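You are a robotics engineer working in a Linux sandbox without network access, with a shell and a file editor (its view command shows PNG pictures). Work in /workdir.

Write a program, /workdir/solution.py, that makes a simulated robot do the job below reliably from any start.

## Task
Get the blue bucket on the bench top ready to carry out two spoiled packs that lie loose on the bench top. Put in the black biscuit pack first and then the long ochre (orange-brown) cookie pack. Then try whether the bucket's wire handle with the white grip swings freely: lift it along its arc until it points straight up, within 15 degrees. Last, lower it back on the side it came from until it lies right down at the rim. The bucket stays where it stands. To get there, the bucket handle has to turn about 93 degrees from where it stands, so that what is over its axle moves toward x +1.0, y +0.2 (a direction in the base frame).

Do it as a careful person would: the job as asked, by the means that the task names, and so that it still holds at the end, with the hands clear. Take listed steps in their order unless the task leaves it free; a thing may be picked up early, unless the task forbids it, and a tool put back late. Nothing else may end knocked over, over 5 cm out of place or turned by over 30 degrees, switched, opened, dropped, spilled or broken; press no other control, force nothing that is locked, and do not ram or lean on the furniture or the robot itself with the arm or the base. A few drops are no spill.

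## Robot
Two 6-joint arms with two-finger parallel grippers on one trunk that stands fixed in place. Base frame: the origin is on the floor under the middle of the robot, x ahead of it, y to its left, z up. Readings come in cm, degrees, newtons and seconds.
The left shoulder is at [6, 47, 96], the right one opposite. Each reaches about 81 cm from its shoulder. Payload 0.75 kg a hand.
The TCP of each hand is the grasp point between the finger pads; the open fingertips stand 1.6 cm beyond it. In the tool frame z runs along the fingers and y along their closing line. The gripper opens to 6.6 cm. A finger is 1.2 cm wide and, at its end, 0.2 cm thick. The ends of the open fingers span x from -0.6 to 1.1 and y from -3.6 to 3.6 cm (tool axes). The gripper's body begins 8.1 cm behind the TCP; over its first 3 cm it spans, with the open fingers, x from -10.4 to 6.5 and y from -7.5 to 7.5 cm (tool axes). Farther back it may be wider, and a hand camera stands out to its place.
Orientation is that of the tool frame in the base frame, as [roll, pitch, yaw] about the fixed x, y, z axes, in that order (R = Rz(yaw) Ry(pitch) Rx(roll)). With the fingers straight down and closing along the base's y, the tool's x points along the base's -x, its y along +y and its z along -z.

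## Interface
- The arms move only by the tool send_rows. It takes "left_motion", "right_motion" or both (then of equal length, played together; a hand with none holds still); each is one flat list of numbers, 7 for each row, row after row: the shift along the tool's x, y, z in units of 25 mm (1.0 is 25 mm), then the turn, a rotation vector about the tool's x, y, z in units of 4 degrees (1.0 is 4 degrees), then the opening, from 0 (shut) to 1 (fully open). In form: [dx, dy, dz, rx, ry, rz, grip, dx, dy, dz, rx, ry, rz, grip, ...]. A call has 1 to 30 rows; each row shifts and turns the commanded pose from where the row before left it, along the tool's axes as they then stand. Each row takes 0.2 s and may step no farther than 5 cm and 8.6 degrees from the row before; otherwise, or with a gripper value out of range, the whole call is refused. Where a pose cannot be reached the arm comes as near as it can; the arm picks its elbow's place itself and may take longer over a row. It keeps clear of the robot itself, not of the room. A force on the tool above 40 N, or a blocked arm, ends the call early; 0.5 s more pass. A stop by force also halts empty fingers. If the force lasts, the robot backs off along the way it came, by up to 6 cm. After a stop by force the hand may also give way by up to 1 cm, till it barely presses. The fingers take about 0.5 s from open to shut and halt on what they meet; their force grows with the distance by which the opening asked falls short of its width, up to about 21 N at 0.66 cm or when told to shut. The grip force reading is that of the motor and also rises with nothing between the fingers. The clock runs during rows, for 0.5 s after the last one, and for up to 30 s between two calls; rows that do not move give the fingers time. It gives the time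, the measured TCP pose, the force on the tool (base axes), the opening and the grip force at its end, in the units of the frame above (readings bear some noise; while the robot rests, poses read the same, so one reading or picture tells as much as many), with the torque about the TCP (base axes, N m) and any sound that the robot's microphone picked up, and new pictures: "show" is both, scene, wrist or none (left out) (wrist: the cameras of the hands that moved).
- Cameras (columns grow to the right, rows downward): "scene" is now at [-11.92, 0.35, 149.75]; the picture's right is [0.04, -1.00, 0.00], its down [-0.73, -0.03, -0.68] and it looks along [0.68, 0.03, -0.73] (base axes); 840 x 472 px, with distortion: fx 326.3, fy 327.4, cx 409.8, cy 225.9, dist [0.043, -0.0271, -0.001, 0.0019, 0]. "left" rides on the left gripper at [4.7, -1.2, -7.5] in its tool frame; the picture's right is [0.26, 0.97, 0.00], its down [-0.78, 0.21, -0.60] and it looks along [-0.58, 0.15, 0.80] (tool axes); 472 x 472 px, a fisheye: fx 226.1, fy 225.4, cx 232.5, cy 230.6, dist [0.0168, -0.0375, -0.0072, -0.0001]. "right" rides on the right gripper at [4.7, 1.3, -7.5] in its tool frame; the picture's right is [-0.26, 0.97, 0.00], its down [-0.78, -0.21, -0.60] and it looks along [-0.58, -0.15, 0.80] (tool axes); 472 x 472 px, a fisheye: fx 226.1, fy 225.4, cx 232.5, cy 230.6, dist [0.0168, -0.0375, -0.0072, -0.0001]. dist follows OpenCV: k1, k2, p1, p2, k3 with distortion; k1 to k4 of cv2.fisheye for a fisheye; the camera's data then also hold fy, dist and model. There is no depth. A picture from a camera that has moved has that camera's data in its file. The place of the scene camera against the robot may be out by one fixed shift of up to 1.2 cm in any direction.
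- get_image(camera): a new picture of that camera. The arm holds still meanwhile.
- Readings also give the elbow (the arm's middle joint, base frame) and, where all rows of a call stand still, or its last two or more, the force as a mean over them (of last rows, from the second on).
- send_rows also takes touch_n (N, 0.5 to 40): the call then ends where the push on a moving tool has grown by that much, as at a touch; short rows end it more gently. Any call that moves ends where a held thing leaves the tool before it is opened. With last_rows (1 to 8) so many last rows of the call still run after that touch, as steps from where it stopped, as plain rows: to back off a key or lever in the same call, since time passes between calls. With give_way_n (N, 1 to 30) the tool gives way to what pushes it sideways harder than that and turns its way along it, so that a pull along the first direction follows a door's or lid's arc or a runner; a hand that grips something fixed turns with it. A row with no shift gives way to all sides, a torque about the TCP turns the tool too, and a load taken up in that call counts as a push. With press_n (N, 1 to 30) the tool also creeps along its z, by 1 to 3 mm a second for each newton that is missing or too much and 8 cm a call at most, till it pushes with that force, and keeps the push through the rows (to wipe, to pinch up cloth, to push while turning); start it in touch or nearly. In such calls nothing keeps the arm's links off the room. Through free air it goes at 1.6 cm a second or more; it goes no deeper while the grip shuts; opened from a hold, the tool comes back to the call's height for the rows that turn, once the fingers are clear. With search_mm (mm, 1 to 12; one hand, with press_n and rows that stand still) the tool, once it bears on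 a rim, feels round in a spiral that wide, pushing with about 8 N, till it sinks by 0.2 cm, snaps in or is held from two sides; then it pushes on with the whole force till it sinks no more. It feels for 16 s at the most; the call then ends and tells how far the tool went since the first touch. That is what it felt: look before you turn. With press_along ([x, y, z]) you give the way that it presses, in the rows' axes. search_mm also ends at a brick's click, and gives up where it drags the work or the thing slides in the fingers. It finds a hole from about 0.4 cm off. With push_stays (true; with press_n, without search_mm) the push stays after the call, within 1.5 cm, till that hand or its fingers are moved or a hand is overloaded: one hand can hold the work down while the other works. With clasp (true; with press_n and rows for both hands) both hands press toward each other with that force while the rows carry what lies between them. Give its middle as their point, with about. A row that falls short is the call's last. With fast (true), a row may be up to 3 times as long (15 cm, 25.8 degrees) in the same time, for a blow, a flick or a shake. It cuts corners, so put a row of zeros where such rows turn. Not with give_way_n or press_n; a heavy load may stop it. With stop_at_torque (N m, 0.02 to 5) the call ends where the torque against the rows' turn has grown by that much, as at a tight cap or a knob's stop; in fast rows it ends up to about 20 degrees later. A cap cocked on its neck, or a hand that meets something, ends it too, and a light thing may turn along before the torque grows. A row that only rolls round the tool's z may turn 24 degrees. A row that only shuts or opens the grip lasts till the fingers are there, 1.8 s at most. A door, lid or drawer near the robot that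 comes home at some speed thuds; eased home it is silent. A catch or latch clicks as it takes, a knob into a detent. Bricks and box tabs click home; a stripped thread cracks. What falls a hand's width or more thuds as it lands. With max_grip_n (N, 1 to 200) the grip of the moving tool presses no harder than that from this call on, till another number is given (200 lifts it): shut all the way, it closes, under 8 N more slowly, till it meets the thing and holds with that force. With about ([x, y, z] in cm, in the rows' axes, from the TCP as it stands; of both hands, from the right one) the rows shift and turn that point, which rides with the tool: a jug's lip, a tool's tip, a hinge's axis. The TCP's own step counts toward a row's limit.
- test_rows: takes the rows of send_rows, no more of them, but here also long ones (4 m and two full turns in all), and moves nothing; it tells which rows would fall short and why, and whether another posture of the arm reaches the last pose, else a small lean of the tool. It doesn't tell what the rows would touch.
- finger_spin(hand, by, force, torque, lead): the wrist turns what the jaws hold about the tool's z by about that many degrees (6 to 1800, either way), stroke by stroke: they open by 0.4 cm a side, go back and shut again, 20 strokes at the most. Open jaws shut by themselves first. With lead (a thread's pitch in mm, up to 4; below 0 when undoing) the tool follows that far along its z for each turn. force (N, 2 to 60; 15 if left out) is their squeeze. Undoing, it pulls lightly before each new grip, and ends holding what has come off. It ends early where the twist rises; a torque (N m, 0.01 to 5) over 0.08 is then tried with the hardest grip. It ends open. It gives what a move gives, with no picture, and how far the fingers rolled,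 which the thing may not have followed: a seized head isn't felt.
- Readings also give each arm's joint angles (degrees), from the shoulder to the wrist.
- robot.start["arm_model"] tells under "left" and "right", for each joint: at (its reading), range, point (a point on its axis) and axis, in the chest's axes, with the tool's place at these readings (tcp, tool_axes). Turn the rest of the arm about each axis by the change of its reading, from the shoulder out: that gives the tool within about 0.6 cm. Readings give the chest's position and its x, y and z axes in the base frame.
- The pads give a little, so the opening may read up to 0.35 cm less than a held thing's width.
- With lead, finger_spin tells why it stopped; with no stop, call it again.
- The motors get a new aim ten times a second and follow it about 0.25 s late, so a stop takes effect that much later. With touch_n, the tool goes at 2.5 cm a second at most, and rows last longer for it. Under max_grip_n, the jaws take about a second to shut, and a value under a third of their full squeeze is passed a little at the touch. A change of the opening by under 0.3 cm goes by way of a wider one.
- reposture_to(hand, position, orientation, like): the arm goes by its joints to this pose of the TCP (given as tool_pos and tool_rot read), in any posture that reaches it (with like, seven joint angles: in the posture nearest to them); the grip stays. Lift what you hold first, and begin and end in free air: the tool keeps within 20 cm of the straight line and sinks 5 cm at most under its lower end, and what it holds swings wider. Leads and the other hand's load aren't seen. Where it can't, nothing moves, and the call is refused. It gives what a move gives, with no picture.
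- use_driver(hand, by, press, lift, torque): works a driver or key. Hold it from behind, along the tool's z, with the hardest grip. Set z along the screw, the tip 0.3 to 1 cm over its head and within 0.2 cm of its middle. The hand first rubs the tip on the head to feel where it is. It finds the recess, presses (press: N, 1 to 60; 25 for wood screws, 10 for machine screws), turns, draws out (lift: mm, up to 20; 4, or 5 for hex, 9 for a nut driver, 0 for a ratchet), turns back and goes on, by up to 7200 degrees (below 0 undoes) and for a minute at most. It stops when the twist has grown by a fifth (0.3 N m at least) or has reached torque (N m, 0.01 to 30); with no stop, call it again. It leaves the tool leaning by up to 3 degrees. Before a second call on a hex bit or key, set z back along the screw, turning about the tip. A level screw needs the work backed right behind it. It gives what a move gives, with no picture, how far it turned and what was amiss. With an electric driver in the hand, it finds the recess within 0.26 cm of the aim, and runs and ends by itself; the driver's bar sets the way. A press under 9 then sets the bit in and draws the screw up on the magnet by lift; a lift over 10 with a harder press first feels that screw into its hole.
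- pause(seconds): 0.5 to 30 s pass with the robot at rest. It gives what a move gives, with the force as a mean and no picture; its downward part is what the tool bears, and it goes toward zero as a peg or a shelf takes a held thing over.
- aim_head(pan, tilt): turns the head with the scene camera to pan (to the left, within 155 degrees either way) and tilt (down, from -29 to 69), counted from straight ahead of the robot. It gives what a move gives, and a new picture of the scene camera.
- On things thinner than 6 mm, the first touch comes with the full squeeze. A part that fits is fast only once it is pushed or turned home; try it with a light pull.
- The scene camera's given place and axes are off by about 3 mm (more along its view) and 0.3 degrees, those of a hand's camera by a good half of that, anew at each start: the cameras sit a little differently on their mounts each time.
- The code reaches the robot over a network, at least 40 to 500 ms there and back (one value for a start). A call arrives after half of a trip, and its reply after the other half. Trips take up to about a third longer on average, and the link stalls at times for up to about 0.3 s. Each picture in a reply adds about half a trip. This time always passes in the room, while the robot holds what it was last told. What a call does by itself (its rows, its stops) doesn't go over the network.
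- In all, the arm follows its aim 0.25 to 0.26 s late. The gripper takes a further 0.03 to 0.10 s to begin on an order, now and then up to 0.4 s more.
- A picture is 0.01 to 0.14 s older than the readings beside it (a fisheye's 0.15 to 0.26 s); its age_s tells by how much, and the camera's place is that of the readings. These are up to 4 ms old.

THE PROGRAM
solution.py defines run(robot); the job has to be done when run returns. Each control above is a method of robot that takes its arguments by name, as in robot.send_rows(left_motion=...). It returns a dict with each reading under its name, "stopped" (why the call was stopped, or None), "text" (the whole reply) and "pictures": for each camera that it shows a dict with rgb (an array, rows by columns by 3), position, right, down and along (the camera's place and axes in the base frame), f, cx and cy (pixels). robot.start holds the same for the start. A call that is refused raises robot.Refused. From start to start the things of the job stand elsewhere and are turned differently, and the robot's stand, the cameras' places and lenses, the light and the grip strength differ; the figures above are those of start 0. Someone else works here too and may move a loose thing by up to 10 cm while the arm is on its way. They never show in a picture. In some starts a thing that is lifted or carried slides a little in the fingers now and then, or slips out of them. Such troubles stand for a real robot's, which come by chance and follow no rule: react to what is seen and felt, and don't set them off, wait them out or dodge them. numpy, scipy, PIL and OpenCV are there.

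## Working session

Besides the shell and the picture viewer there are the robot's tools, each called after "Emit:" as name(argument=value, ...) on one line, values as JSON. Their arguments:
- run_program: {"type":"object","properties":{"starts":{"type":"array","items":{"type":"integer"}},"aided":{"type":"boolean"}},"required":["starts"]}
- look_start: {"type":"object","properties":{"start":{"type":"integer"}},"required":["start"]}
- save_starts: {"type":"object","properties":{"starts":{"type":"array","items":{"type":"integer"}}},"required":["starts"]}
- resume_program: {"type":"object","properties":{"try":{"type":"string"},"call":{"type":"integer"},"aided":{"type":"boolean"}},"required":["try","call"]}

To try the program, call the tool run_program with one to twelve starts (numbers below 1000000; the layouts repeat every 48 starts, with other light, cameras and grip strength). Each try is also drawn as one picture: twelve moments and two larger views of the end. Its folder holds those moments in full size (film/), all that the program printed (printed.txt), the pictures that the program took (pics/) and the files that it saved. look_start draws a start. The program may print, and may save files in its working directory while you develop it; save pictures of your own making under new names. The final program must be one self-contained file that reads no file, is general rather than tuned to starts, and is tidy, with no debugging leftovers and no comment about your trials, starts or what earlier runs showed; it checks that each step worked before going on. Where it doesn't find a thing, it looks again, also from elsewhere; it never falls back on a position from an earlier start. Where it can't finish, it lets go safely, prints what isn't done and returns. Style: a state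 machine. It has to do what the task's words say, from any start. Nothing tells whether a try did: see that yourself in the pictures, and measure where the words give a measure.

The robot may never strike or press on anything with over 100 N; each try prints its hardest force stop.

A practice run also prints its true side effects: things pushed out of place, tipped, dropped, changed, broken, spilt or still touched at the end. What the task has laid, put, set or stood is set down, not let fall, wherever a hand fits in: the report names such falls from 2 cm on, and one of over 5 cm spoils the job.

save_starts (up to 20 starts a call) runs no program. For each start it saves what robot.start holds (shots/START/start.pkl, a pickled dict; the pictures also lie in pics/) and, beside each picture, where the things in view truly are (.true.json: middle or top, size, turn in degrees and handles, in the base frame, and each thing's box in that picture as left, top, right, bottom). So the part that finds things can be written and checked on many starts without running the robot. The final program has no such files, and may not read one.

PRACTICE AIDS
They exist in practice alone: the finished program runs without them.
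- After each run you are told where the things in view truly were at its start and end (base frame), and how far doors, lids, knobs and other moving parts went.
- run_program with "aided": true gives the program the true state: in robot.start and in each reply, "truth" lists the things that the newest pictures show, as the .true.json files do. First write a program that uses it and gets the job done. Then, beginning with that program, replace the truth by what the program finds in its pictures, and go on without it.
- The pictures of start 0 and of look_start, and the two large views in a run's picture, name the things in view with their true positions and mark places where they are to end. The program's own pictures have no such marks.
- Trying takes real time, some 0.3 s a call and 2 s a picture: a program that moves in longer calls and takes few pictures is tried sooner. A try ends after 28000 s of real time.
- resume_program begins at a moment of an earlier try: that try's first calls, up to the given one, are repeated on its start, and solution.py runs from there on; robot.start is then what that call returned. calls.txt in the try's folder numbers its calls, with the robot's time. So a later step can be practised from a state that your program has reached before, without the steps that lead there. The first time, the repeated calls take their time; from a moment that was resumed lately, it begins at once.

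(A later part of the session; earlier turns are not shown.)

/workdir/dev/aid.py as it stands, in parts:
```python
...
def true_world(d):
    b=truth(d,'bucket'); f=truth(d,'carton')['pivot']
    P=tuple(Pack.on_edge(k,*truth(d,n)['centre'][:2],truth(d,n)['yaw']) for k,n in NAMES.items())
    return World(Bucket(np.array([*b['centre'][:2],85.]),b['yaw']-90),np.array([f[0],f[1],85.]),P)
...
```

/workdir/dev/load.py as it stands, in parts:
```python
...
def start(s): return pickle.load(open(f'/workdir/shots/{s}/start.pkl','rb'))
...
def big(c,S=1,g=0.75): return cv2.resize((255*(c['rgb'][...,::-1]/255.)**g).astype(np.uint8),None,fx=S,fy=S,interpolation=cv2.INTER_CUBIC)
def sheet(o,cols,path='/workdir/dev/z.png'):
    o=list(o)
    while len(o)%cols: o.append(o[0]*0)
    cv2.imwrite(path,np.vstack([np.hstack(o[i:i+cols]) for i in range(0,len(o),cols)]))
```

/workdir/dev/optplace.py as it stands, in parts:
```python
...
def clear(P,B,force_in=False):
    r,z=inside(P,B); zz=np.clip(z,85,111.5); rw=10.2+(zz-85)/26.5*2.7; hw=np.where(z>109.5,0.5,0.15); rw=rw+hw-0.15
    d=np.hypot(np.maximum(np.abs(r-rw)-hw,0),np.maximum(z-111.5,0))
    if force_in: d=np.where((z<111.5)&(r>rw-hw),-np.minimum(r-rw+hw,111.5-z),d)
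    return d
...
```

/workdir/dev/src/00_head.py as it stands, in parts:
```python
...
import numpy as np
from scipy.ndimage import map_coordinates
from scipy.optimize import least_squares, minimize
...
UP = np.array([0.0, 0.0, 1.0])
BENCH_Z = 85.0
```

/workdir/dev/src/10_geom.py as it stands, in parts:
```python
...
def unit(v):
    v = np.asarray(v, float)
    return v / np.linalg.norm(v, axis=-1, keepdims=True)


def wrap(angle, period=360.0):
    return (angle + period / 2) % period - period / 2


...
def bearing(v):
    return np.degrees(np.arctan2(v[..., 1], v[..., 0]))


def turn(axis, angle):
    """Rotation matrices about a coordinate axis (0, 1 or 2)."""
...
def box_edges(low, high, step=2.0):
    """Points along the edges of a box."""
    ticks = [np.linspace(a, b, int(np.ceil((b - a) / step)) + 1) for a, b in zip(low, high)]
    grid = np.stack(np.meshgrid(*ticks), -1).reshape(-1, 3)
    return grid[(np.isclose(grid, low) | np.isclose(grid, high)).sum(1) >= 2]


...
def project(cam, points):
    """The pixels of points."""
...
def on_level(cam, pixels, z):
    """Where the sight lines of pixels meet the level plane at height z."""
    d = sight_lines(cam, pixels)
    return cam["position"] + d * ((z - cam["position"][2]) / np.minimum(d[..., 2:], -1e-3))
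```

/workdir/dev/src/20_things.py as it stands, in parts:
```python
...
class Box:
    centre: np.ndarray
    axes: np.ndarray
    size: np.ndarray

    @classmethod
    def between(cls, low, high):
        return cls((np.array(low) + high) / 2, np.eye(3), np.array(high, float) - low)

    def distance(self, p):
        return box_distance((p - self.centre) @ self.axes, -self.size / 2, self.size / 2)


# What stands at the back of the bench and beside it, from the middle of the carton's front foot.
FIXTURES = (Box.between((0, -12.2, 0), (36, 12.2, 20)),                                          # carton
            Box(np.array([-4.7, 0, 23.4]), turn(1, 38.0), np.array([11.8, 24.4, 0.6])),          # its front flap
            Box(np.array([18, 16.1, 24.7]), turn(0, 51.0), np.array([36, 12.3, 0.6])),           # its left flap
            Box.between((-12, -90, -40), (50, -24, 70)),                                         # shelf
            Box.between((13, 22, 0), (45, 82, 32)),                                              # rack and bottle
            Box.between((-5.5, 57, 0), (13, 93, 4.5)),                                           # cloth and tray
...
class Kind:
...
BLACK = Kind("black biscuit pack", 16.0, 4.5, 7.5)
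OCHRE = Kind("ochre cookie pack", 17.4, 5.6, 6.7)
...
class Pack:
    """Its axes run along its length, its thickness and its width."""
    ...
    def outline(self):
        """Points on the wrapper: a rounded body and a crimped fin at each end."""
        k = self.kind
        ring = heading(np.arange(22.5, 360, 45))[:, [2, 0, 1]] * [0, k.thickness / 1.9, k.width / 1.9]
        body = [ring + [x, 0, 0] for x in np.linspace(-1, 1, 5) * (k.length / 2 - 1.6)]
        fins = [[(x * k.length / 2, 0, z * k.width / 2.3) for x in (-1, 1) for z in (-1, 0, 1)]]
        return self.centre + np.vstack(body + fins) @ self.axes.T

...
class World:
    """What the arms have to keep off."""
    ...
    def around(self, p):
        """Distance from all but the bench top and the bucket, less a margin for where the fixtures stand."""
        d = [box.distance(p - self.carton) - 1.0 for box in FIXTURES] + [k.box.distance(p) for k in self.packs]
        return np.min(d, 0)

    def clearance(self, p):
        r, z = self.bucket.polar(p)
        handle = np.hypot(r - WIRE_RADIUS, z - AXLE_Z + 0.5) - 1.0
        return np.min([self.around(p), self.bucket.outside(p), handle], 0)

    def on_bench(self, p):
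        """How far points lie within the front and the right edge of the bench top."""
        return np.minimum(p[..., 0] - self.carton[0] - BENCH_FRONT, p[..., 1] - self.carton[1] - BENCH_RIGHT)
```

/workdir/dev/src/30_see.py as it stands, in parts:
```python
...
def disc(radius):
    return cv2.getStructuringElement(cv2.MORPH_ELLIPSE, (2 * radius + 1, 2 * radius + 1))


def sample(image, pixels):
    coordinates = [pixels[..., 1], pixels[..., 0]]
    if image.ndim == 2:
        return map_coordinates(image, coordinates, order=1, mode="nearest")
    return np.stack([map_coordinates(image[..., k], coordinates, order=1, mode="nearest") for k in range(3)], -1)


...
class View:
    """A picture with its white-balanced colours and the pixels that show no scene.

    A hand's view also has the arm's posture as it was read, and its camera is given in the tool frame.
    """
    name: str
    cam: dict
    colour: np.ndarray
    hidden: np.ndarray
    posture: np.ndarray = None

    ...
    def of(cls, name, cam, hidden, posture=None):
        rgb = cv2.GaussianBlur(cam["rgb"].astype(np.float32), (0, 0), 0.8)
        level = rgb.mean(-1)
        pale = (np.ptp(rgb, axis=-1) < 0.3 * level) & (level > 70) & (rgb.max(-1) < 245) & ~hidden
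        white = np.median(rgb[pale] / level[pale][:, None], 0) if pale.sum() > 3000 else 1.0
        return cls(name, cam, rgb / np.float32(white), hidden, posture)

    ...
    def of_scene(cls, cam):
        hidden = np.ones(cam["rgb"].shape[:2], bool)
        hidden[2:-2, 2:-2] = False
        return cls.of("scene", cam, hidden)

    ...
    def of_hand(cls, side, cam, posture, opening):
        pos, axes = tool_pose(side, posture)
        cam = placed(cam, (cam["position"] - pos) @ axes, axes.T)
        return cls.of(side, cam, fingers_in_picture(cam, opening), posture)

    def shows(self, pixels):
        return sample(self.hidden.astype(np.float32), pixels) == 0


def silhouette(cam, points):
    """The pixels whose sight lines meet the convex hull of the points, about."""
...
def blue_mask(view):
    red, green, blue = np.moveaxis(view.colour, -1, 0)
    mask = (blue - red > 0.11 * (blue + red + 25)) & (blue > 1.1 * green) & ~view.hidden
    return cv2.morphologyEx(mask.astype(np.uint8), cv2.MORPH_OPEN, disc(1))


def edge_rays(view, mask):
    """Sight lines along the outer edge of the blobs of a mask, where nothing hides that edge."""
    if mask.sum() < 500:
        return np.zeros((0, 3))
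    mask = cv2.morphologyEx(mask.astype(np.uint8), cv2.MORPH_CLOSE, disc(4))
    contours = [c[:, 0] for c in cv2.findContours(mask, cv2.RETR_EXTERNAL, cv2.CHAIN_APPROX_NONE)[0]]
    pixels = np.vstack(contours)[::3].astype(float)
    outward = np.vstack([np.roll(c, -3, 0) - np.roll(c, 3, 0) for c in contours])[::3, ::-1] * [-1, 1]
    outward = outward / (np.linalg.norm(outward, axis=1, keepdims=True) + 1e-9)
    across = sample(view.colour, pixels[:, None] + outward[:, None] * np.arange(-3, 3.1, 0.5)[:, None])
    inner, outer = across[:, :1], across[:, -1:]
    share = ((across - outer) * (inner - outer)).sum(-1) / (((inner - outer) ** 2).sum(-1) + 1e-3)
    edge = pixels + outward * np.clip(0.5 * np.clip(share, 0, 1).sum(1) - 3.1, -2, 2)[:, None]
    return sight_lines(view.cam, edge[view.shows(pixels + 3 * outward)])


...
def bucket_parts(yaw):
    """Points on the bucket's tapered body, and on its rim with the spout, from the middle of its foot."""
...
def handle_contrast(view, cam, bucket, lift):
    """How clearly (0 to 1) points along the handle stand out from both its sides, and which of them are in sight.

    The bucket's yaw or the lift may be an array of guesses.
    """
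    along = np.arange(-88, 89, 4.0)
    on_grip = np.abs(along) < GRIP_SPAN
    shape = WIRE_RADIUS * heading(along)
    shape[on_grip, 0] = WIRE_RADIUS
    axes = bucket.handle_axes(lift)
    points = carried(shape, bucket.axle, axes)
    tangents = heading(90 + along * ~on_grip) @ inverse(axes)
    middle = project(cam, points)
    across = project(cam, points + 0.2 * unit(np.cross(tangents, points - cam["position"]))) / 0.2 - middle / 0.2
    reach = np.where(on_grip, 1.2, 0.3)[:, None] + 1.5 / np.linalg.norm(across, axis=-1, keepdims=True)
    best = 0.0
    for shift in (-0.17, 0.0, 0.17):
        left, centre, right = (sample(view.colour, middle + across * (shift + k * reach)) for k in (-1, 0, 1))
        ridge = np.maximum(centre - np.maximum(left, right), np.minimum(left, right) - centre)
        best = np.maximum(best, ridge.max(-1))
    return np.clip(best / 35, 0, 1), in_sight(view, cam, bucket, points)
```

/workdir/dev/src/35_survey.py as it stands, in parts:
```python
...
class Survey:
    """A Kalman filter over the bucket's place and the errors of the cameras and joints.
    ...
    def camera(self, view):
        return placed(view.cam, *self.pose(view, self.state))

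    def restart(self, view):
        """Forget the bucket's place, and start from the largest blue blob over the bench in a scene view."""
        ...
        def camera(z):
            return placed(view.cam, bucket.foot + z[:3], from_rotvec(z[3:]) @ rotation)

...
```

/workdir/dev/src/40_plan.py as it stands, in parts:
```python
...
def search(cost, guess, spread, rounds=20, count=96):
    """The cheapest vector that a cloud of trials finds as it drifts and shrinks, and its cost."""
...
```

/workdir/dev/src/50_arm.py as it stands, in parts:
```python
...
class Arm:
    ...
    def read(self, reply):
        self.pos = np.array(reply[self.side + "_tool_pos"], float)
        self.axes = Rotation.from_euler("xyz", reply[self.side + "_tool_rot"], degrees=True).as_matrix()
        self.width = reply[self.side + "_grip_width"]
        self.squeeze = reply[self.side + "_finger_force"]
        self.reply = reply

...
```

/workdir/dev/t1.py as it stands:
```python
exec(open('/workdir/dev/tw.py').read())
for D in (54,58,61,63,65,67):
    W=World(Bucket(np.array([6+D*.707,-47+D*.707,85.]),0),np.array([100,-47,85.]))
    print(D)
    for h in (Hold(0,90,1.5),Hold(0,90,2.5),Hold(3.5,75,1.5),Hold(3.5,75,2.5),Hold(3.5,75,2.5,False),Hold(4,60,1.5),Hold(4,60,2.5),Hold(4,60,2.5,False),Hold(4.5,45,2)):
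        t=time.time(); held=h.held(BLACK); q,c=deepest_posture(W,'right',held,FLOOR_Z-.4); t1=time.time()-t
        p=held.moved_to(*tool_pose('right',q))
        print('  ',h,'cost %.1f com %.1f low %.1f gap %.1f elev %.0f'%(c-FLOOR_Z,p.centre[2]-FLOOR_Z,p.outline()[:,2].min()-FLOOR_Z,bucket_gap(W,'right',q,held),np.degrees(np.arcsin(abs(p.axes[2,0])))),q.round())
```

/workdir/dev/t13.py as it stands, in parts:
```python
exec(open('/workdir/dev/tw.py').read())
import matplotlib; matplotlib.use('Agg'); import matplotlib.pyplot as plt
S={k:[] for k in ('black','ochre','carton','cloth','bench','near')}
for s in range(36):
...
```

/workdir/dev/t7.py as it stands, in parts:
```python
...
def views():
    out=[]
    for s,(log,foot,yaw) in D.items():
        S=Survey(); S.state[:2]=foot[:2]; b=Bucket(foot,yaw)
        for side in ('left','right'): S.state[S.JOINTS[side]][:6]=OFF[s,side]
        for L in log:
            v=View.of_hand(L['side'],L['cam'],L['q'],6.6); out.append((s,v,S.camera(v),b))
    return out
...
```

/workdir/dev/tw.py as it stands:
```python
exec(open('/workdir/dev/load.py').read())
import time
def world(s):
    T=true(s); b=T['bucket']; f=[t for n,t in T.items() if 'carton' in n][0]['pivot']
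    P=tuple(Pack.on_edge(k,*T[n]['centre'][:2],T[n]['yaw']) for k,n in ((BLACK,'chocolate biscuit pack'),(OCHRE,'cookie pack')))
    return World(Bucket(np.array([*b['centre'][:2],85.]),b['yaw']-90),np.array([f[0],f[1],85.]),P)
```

View /workdir/dev/z.png

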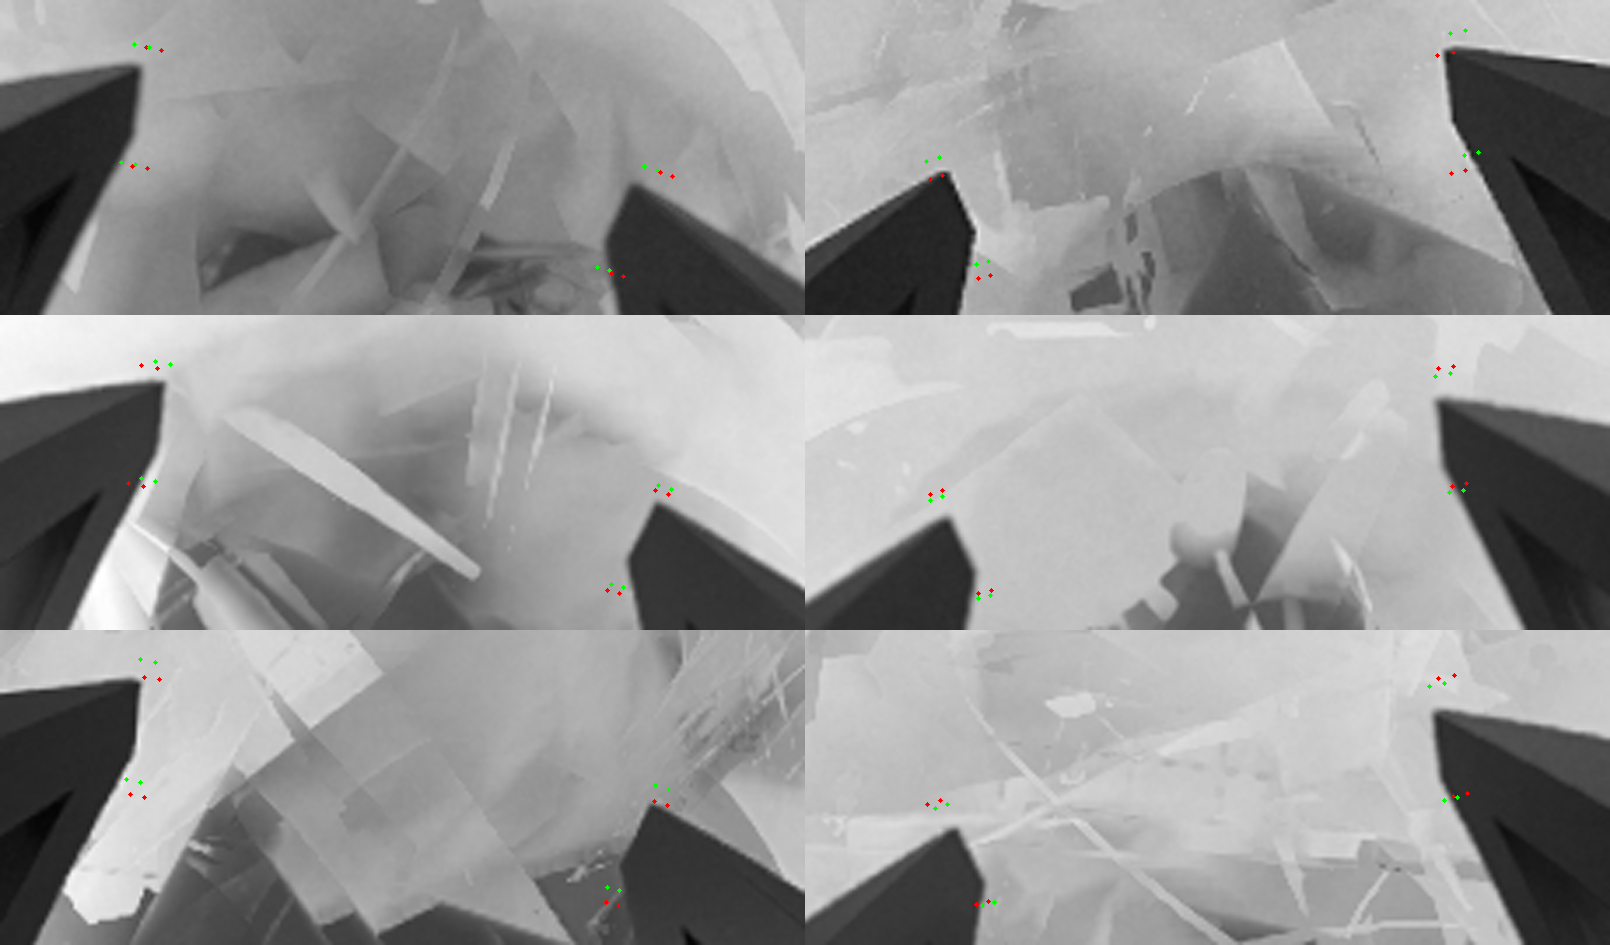

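```bash
cd /workdir; python3 - <<'E'
s=open('dev/t13.py').read().replace("import matplotlib; matplotlib.use('Agg'); import matplotlib.pyplot as plt\n","")
s=s[:s.index('fig,ax')]+'''def h2(a,b,t):
    H=np.histogram2d(b,a,bins=(60,55),range=((0,1.2),(-.2,.9)))[0][::-1]; im=cv2.applyColorMap(cv2.resize((255*np.log1p(H)/np.log1p(H.max())).astype(np.uint8),None,fx=5,fy=5,interpolation=0),cv2.COLORMAP_JET)
    for x in range(0,275,50): cv2.line(im,(x,0),(x,300),(255,255,255),1); cv2.putText(im,'%.1f'%(x/250-.2),(x+2,297),0,.35,(255,255,255),1)
    for y in range(0,300,50): cv2.line(im,(0,y),(275,y),(255,255,255),1); cv2.putText(im,'%.1f'%(1.2-y/250),(250,y+11),0,.35,(255,255,255),1)
    cv2.putText(im,t,(3,14),0,.5,(255,255,255),1); return im
a,b=[],[]
for k,x in S.items():
    x=np.vstack(x); sat=(x[:,0]-x[:,2])/(x[:,0]+x[:,2]+.1); hue=(x[:,1]-x[:,2])/(x[:,0]-x[:,2]+.02); a.append(h2(sat,x.mean(1),k+' level/sat')); b.append(h2(sat,hue,'hue/sat'))
sheet(a+b,6)
'''
open('dev/t13.py','w').write(s)
E
python3 dev/t13.py
```

```text
(no output)
```

View /workdir/dev/z.png

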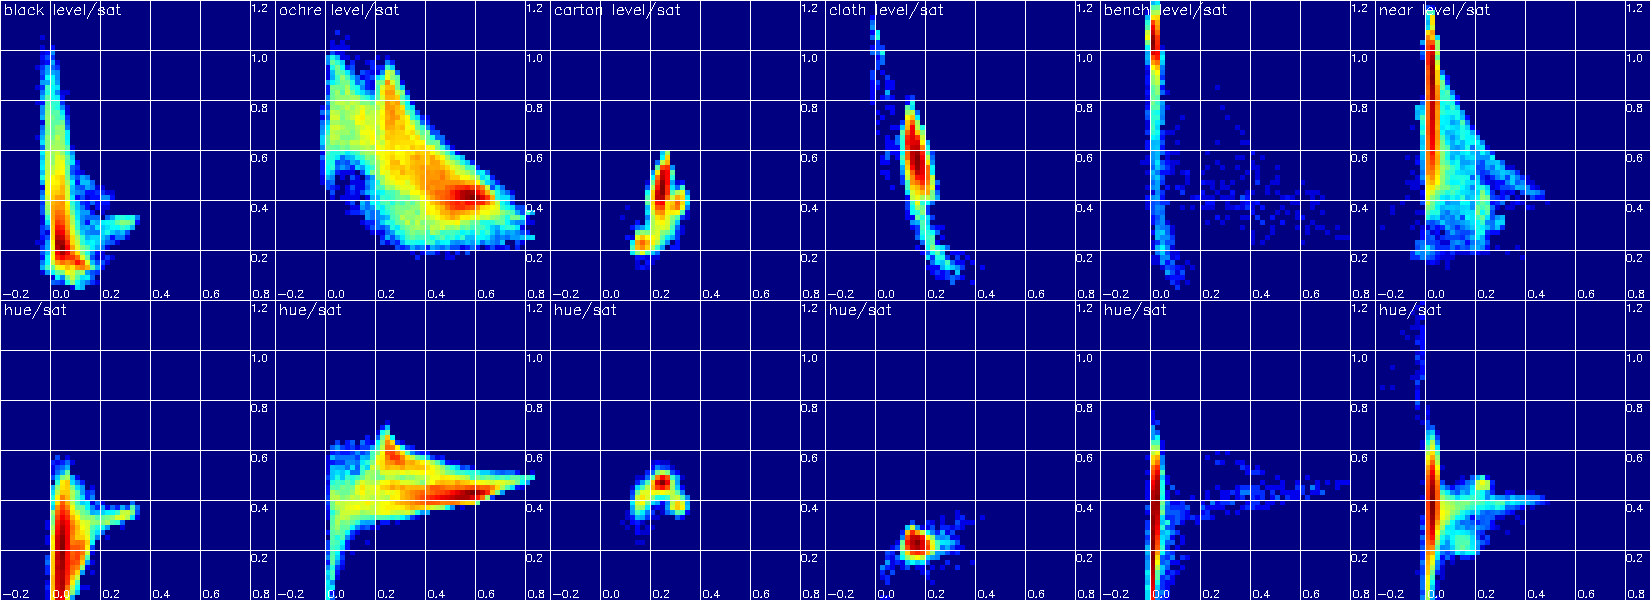

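```bash
cd /workdir; python3 - <<'E'
p='/workdir/dev/src/30_see.py'; s=open(p).read()
s=s.replace('''    """A picture with its white-balanced colours and the pixels that show no scene.
''','''    """A picture with its colours scaled so that the bench is white (1), and the pixels that show no scene.
''')
s=s.replace('''        white = np.median(rgb[pale] / level[pale][:, None], 0) if pale.sum() > 3000 else 1.0
        return''','''        white = 170.0
        if pale.sum() > 3000:
            white = np.median(rgb[pale] / level[pale][:, None], 0) * np.percentile(level[pale], 70)
        return''')
s=s.replace("(blue + red + 25)","(blue + red + 0.15)").replace(".sum(-1) + 1e-3)",".sum(-1) + 1e-6)").replace("best / 35","best / 0.2")
s=s.replace('''def edge_rays(''','''def tones(view):
    """For each pixel its lightness, how warm its colour is, and how far that lies from red towards yellow."""
    red, green, blue = np.moveaxis(view.colour, -1, 0)
    return view.colour.mean(-1), (red - blue) / (red + blue + 0.1), (green - blue) / (np.abs(red - blue) + 0.02)


def edge_rays(''')
open(p,'w').write(s)

p='/workdir/dev/src/20_things.py'; s=open(p).read()
s=s.replace('''    @classmethod
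    def on_edge(cls, kind, x, y, yaw):
        return cls(kind, np.array([x, y, BENCH_Z + kind.width / 2]), turn(2, yaw))
''','''    @classmethod
    def resting(cls, kind, x, y, yaw, flat=False):
        """On the bench, on its narrow side or flat."""
        height = kind.thickness if flat else kind.width
        return cls(kind, np.array([x, y, BENCH_Z + height / 2]), turn(2, yaw) @ turn(0, 90.0 * flat))

    @property
    def flat(self):
        return abs(self.axes[2, 1]) > 0.7

    @property
    def yaw(self):
        return bearing(self.axes[:, 0])
''')
open(p,'w').write(s)
E
sed -i 's/Pack.on_edge/Pack.resting/g' dev/src/*.py dev/aid.py dev/tw.py dev/e5.py dev/e6.py dev/t1.py
cat > dev/src/37_find.py <<'E'


# ---------------------------------------------------------------- finding the other things

FINGERTIP_OUTLINE = np.array([(1.54, 4.47, -1.34), (0.85, 3.4, 1.66), (-0.04, 3.3, 1.66), (-0.72, 3.48, -0.34)])


def mount_shift(views):
    """How far a hand's camera sits from its given place, from where the open fingertips show in its pictures."""
    light, cam = np.max([view.colour.mean(-1) for view in views], 0), views[0].cam

    def cost(shifts):
        total = 0.0
        for side in (1, -1):
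            corners = FINGERTIP_OUTLINE * [1, side, 1]
            points = between(corners[:-1], corners[1:], 12)[:, 1:-1].reshape(-1, 3)
            ahead = points + 0.1 * np.repeat(np.diff(corners, axis=0), 10, 0)
            outward = unit(project(cam, ahead) - project(cam, points))[:, ::-1] * [-side, side]
            outer, inner = (sample(light, project(cam, points - shifts[:, None]) + k * outward) for k in (1.2, -1.2))
            total = total + ((inner - outer) / (inner + outer + 0.1)).mean(-1)
        return total

    return search(cost, np.zeros(3), 0.22, rounds=16, count=150)[0]


def find_carton(view, cam):
    """The middle of the carton's front foot: where there is cardboard above and bench around. Or None."""
    level, warmth, hue = tones(view)
    card = (warmth > 0.13) & (warmth < 0.38) & (hue > 0.33) & (level < 0.75)
    bench = (np.abs(warmth) < 0.09) & (level > 0.45)
    signs = (card.astype(np.float32) - bench) * ~view.hidden
    inner = np.vstack([box_edges((0, -11.5, 0.7), (0, 11.5, 10), 1.0), box_edges((1, 12.2, 1), (12, 12.2, 8), 1.5)])
    outer = np.vstack([box_edges((-2.5, -13, 0), (-1, 13, 0), 1.0), box_edges((0, -13.6, 0), (0, -13, 5), 0.7),
                       box_edges((0, 13.3, 0), (12, 14.5, 0), 1.5)])
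    feet = np.stack(np.meshgrid(np.arange(45, 85, 0.5), np.arange(-70, -15, 0.5), [BENCH_Z]), -1).reshape(-1, 1, 3)
    fit = sample(signs, project(cam, feet + inner)).mean(-1) - sample(signs, project(cam, feet + outer)).mean(-1)
    return feet[fit.argmax(), 0] if fit.max() > 0.8 else None


def pack_mask(view, kind):
    level, warmth, hue = tones(view)
    if kind is BLACK:
        core = (level < 0.3) & (warmth > -0.07) & (warmth < 0.15)
        fringe = (level < 0.43) & (warmth > -0.08) & (warmth < 0.18)
    else:
        core = (warmth > 0.4) & (hue > 0.33) & (hue < 0.7)
        fringe = (warmth > 0.22) & (hue > 0.33) & (hue < 0.8)
    reach = 6 if view.name == "scene" else 14
    mask = fringe & (cv2.dilate(core.astype(np.uint8), disc(reach)) > 0) & ~view.hidden
    mask = cv2.morphologyEx(cv2.morphologyEx(mask.astype(np.uint8), cv2.MORPH_CLOSE, disc(3)), cv2.MORPH_OPEN, disc(1))
    return binary_fill_holes(mask)


def covered(weights, cam, points):
    """The sum of the weights within the outline of the points, and the number of pixels there."""
    corners = cv2.convexHull(project(cam, points).astype(np.float32))[:, 0]
    low = np.clip(np.floor(corners.min(0)).astype(int), 0, np.array(weights.shape[::-1]) - 1)
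    patch = weights[low[1]:max(int(corners[:, 1].max()), low[1]) + 2, low[0]:max(int(corners[:, 0].max()), low[0]) + 2]
    inside = cv2.fillConvexPoly(np.zeros(patch.shape, np.uint8), np.round(16 * (corners - low)).astype(np.int32), 1, shift=4)
    return patch[inside > 0].sum(), cv2.contourArea(corners) + 1


def find_pack(kind, view, cam, world, flat=False):
    """The pack as it rests on the open bench, or None. It is taken to lie as it did unless the picture is clear."""
    mask = pack_mask(view, kind)
    _, labels, stats, middles = cv2.connectedComponentsWithStats(mask.astype(np.uint8))
    places = on_level(cam, middles, BENCH_Z + 3.5)
    ranges = np.linalg.norm(places - cam["position"], axis=1)
    areas = stats[:, cv2.CC_STAT_AREA] * (ranges / cam["f"]) ** 2
    free = (world.on_bench(places) > -2) & (replace(world, packs=()).clearance(places + 2.5 * UP) > -1)
    plausible = free & (areas > 25) & (areas < 500) & (ranges < 130) & (places[:, 0] < world.carton[0] + 20)
    bucket = silhouette(cam, world.bucket.foot + np.vstack(bucket_parts(0.0))) > 0
    best, best_fit = None, 0.3
    for blob in np.flatnonzero(plausible[1:]) + 1:
        behind = np.linalg.norm((places[blob] - cam["position"])[:2]) > np.linalg.norm((world.bucket.foot - cam["position"])[:2])
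        weights = np.where(mask, 1.0, -1.0) * ~(view.hidden | bucket & behind & ~mask)
        scale = (ranges[blob] / cam["f"]) ** 2 / (kind.length * kind.width)
        for lie in (flat, not flat):
            def cost(trials):
                return [-scale * covered(weights, cam, Pack.resting(kind, *t, lie).outline())[0] for t in trials]

            starts = [(*places[blob, :2], yaw) for yaw in range(0, 180, 15)]
            found, _ = search(cost, starts[np.argmin(cost(starts))], (1.2, 1.2, 10), rounds=12, count=48)
            pack = Pack.resting(kind, *found, lie)
            total, area = covered(weights, cam, pack.outline())
            spilt = (labels == blob).sum() - covered(labels == blob, cam, pack.outline())[0]
            fit = (total - 0.5 * min(spilt, area)) / area - 0.04 * (lie != flat)
            if fit > best_fit:
                best, best_fit = pack, fit
            find_pack.log.append(round(fit, 2))
    return best


find_pack.log = []
E
sed -i 's/from scipy.ndimage import map_coordinates/from scipy.ndimage import binary_fill_holes, map_coordinates/' dev/src/00_head.py
cat > dev/t14.py <<'E'
exec(open('/workdir/dev/tw.py').read())
o=[]
for s in range(36):
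    W=world(s); v=View.of_scene(start(s)['pictures']['scene']); S=Survey(); S.restart(v); cam=S.camera(v); sh=S.bucket.foot-W.bucket.foot; t=time.time()
    c=find_carton(v,cam); out=[s,(c-W.carton-sh)[:2],round(time.time()-t,1)]; E=World(S.bucket,c)
    for p in W.packs:
        t=time.time(); find_pack.log=[]; f=find_pack(p.kind,v,cam,E)
        out+=['|',f and ((f.centre-p.centre-sh)[:2],int(wrap(f.yaw-p.yaw,180)),int(f.flat)),np.array(find_pack.log),round(time.time()-t,1)]
    print(*out)
E
python3 dev/t14.py
```

```text
0 [-0.15  0.34] 1.1 | (array([0.63, 0.01]), 2, 0) [0.61 0.08] 0.5 | (array([0.74, 0.26]), 0, 0) [0.87 0.81] 0.5
1 [ 0.45 -0.15] 1.1 | (array([ 0.37, -0.05]), 0, 0) [-0.27 -0.34  0.73  0.67] 0.8 | (array([0.8 , 0.03]), 0, 0) [0.9  0.84] 0.5
2 [-0.06  0.16] 1.0 | (array([-0.12,  0.18]), 2, 0) [-0.04 -0.15  0.92  0.86] 0.8 | None [0.25 0.1 ] 0.4
3 [-0.26  0.41] 1.0 | (array([ 0.39, -0.26]), -6, 0) [-0.07 -0.22  0.5   0.07] 0.9 | (array([0.36, 0.47]), 2, 0) [0.39 0.19] 0.3
4 [0.38 0.24] 0.7 | None [ 0.22 -0.04] 0.3 | (array([-0.66, -0.19]), -3, 0) [0.67 0.52] 0.4
5 [-0.25 -0.12] 0.6 | (array([0.64, 0.04]), 5, 0) [0.55 0.06] 0.3 | (array([0.5 , 1.76]), 18, 0) [0.5  0.37] 0.3
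6 [-0.01  0.08] 0.4 | (array([ 0.19, -0.24]), -5, 0) [-0.22 -0.23  0.69  0.22] 0.9 | (array([-0.08, -0.76]), 1, 0) [0.56 0.4 ] 0.5
7 [ 0.34 -0.15] 0.8 | (array([ 0.37, -0.39]), -5, 0) [-0.22 -0.37  0.79  0.39] 1.1 | (array([ 0.18, -0.04]), 0, 0) [0.3  0.11] 0.4
8 [0.48 0.03] 1.1 | (array([0.22, 0.05]), -1, 0) [ 0.05 -0.38  0.91  0.84] 0.7 | (array([-0.63, -0.28]), -1, 0) [0.71 0.55] 0.5
9 [0.18 0.13] 1.6 | (array([0.11, 0.16]), 1, 0) [0.25 0.09 0.48 0.45 0.93 0.87] 1.5 | (array([ 0.37, -0.28]), -3, 0) [0.88 0.81] 0.3
10 [ 0.46 -0.87] 1.1 | (array([ 3.08, -1.76]), -13, 1) [-0.13 -0.15 -0.03 -0.16  0.57  0.62] 1.4 | (array([ 0.23, -0.6 ]), -3, 0) [0.43 0.21] 0.3
11 [-0.69  0.58] 1.3 | (array([-0.14,  0.09]), -6, 0) [0.12 0.05 0.79 0.56] 1.0 | (array([-0.43, -0.01]), -5, 0) [0.49 0.35] 0.5
12 [-0.12 -0.54] 0.9 | (array([-0.05,  0.15]), -1, 0) [0.89 0.79] 0.4 | (array([ 0.82, -0.54]), -7, 0) [0.56 0.34] 0.5
13 [-0.44 -0.25] 1.7 | (array([0.05, 0.33]), 2, 0) [0.04 0.02 0.87 0.57] 0.9 | (array([0.65, 0.41]), 5, 0) [0.9  0.83] 0.4
14 [ 0.36 -0.63] 1.0 | (array([0.71, 0.36]), 5, 0) [0.65 0.32] 0.5 | (array([-0.41, -0.9 ]), 2, 0) [0.77 0.77] 0.4
15 [-0.11 -0.02] 0.6 | (array([0.62, 0.12]), 6, 0) [-0.25 -0.53  0.53  0.15] 0.9 | (array([-0.28,  0.29]), -7, 0) [0.48 0.36] 0.6
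16 [-0.26  0.32] 1.5 | (array([0.67, 0.17]), 5, 0) [-0.12 -0.45  0.63  0.08] 1.0 | (array([-0.25, -0.8 ]), 0, 0) [0.74 0.6 ] 0.5
17 [0.44 0.12] 1.3 | (array([0.32, 0.04]), 0, 0) [-0.02 -0.12  0.9   0.87] 0.6 | None [0.21 0.08] 0.3
18 [ 0.52 -0.19] 1.7 | (array([1.08, 0.01]), 6, 0) [ 0.54  0.17 -0.05 -0.09] 0.6 | None [0.3  0.12] 0.3
19 [-0.15 -0.  ] 1.7 | (array([-0.09,  0.21]), -6, 0) [-0.17 -0.35 -0.12 -0.26  0.77  0.6 ] 1.2 | (array([ 0.5 , -0.14]), -5, 0) [0.9  0.83] 0.4
20 [0.23 0.08] 1.4 | (array([0.14, 0.47]), 5, 0) [0.79 0.45] 0.5 | (array([0.91, 0.2 ]), 1, 0) [0.93 0.87] 0.5
21 [ 0.32 -0.03] 1.5 | (array([ 47.52, 134.28]), 48, 0) [ 0.13  0.07 -0.   -0.18  0.93  0.87  0.69  0.1 ] 1.5 | (array([-0.38, -0.87]), 2, 0) [0.75 0.61] 0.5
22 [-0.06  0.09] 1.1 | (array([0.74, 0.19]), 4, 0) [-0.19 -0.5   0.56  0.12] 0.7 | (array([0.38, 0.42]), 7, 0) [0.9  0.81] 0.5
23 [ 0.67 -0.07] 1.6 | (array([ 0.97, -0.04]), -2, 0) [0.74 0.26] 0.5 | (array([0.38, 0.15]), 0, 0) [0.92 0.86] 0.5
24 [0.17 0.38] 0.9 | (array([0.06, 0.38]), 2, 0) [0.95 0.87] 0.5 | (array([-0.32,  0.25]), 0, 1) [0.77 0.82] 0.5
25 [-0.13 -0.19] 3.6 | (array([0.65, 0.24]), 5, 0) [-0.24 -0.33  0.5   0.07 -0.06 -0.13] 0.9 | (array([ 0.56, -0.09]), 0, 0) [0.91 0.88] 0.3
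26 [-0.53  0.07] 3.7 | (array([0.16, 0.2 ]), -5, 0) [0.73 0.18] 0.5 | (array([0.42, 0.33]), 5, 0) [0.86 0.79] 0.5
27 [ 0.1  -1.66] 3.1 | (array([ 0.42, -0.1 ]), -2, 0) [0.77 0.38] 0.5 | (array([0.  , 0.36]), 0, 0) [0.33 0.14] 0.3
28 [0.51 0.01] 4.0 | (array([0.65, 0.22]), 2, 0) [0.76 0.13] 0.4 | (array([ 0.27, -0.05]), -2, 0) [0.85 0.69] 0.4
29 [0.02 0.11] 4.1 | (array([ 0.35, -0.16]), -4, 0) [-0.07 -0.44 -0.34 -0.44  0.64  0.11] 1.0 | (array([ 0.39, -0.22]), 5, 0) [0.31 0.18] 0.4
30 [0.31 0.26] 6.5 | (array([0.72, 0.09]), 4, 0) [-0.51 -0.64  0.07  0.02  0.59  0.11] 1.3 | (array([ 0.6 , -0.35]), -1, 0) [0.88 0.82] 0.3
31 [-0.01  0.22] 7.2 | (array([0.11, 0.25]), 1, 0) [-0.37 -0.62  0.87  0.62] 1.1 | (array([-0.69, -0.53]), -4, 0) [0.73 0.6 ] 0.7
32 [-0.13  0.46] 9.5 | (array([0.45, 0.18]), -1, 0) [0.78 0.73] 0.5 | (array([ 0.65, -0.28]), -8, 0) [0.66 0.45] 0.4
33 [-0.1  -0.75] 0.4 | (array([ 2.02, -1.26]), -2, 1) [ 0.67  0.69 -0.06 -0.06] 0.9 | None [0.28 0.14] 0.5
34 [ 0.3  -0.58] 6.3 | (array([0.63, 0.42]), 6, 0) [0.52 0.16] 0.3 | (array([0.7 , 0.22]), 2, 0) [0.89 0.87] 0.5
35 [0.33 0.27] 5.0 | (array([ 28.57, 133.95]), 77, 0) [0.15 0.02 0.94 0.93 0.73 0.12] 1.1 | (array([-0.51,  0.06]), 6, 0) [0.88 0.84] 0.3
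```

```bash
cd /workdir; cat > dev/t15.py <<'E'
exec(open('/workdir/dev/tw.py').read())
C,A=pickle.load(open('dev/cal.pkl','rb')); D=pickle.load(open('dev/tmp.pkl','rb')); hid={L['side']:View.of_hand(L['side'],L['cam'],L['q'],6.6).hidden for L in D[5][0][::12]}
o=[]; items=[]
for s,n,q,cam,f,y in C:
    v=View.of(n,cam,hid[n])
    for p in world(s).packs:
        u=project(cam,p.outline()); d=np.linalg.norm(p.centre-cam['position'])
        if v.shows(u).mean()>.85 and d<45: items.append((p.kind.name,d,v,cam,p))
items.sort(key=lambda i:i[:2]); print(len(items),[(i[0][0],int(i[1])) for i in items])
for kind in (BLACK,OCHRE):
  for _,d,v,cam,p in [i for i in items if i[4].kind is kind][:10]:
    c=project(cam,p.centre); K=360/(226*24/d); M=np.array([[K,0,180-K*c[0]],[0,K,180-K*c[1]]])
    im=cv2.warpAffine(big(cam),M,(360,360),flags=cv2.INTER_CUBIC); m=cv2.warpAffine(pack_mask(v,kind).astype(np.uint8)*255,M,(360,360))>127
    cv2.drawContours(im,cv2.findContours(m.astype(np.uint8),1,1)[0],-1,(0,255,0),1); cv2.polylines(im,[cv2.convexHull((project(cam,p.outline())@M[:,:2].T+M[:,2]).astype(np.int32))],True,(0,0,255)); o.append(im)
sheet(o,5)
E
python3 dev/t15.py
```

```text
13 [('b', 29), ('b', 29), ('b', 34), ('b', 37), ('b', 43), ('o', 19), ('o', 20), ('o', 21), ('o', 24), ('o', 27), ('o', 28), ('o', 28), ('o', 29)]
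```

View /workdir/dev/z.png

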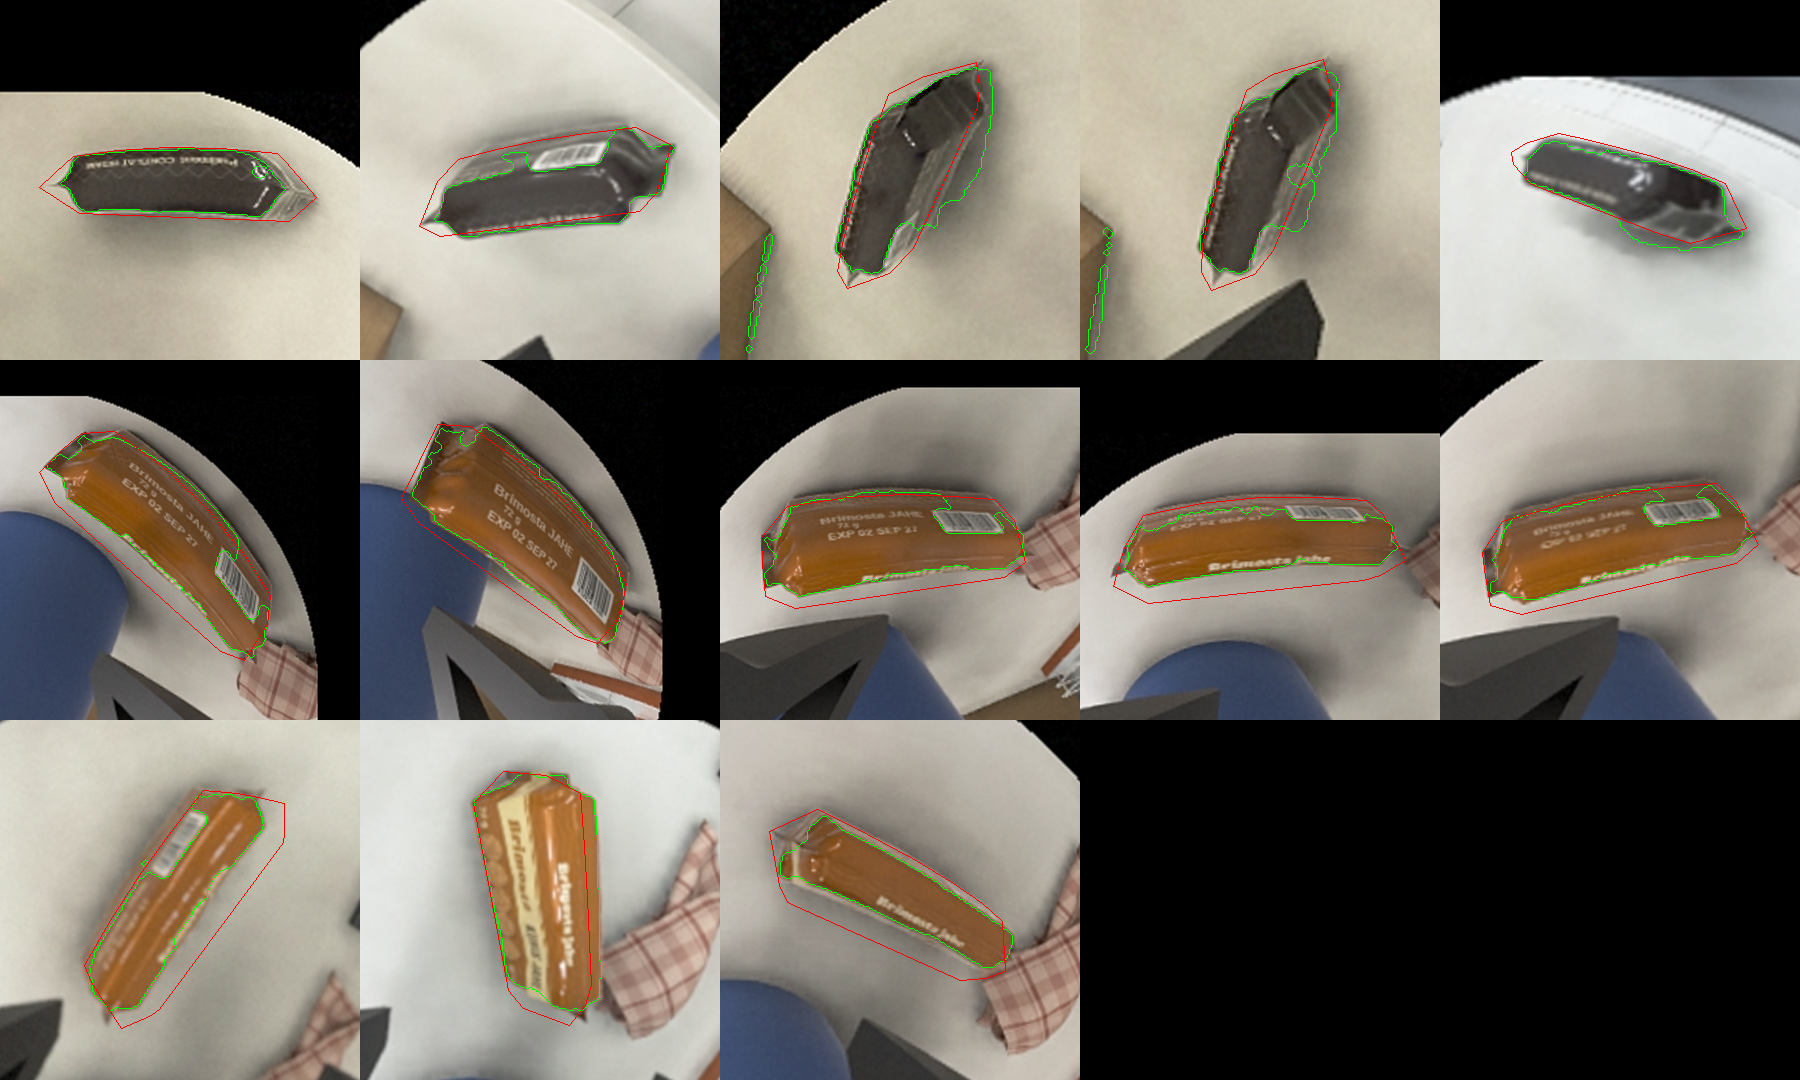

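```bash
cd /workdir; cat > dev/t16.py <<'E'
exec(open('/workdir/dev/tw.py').read())
data=[]
for s in range(36):
    W=world(s); v=View.of_scene(start(s)['pictures']['scene']); S=Survey(); S.restart(v); cam=S.camera(v); cam=dict(cam,position=cam['position']-S.bucket.foot+W.bucket.foot); data.append((v,cam,W))
pickle.dump([(c,W.bucket.foot,W.bucket.yaw) for v,c,W in data],open('dev/scenecams.pkl','wb'))
for i,kind in enumerate((BLACK,OCHRE)):
    items=[(np.where(pack_mask(v,kind),1.,-1.)*~v.hidden,cam,W.packs[i]) for v,cam,W in data]
    def cost(T):
        out=[]
        for l,t,w,off,roll,z in T:
            k=Kind('',l,t,w); out.append(-sum(covered(m,c,Pack(k,p.centre*[1,1,0]+(85+w/2+z)*UP+off*p.axes[:,1],p.axes@turn(0,roll)).outline())[0] for m,c,p in items))
        return out
    print(search(cost,[kind.length,4,kind.width,0,0,0],[.5,.5,.5,.3,6,.01],rounds=14,count=42))
E
python3 dev/t16.py
```

```text
(array([14.76,  3.84,  7.97,  0.12,  3.05, -0.02]), np.float64(-49931.0))
(array([ 16.53,   4.16,   6.92,   0.48, -20.34,  -0.04]), np.float64(-55596.0))
```

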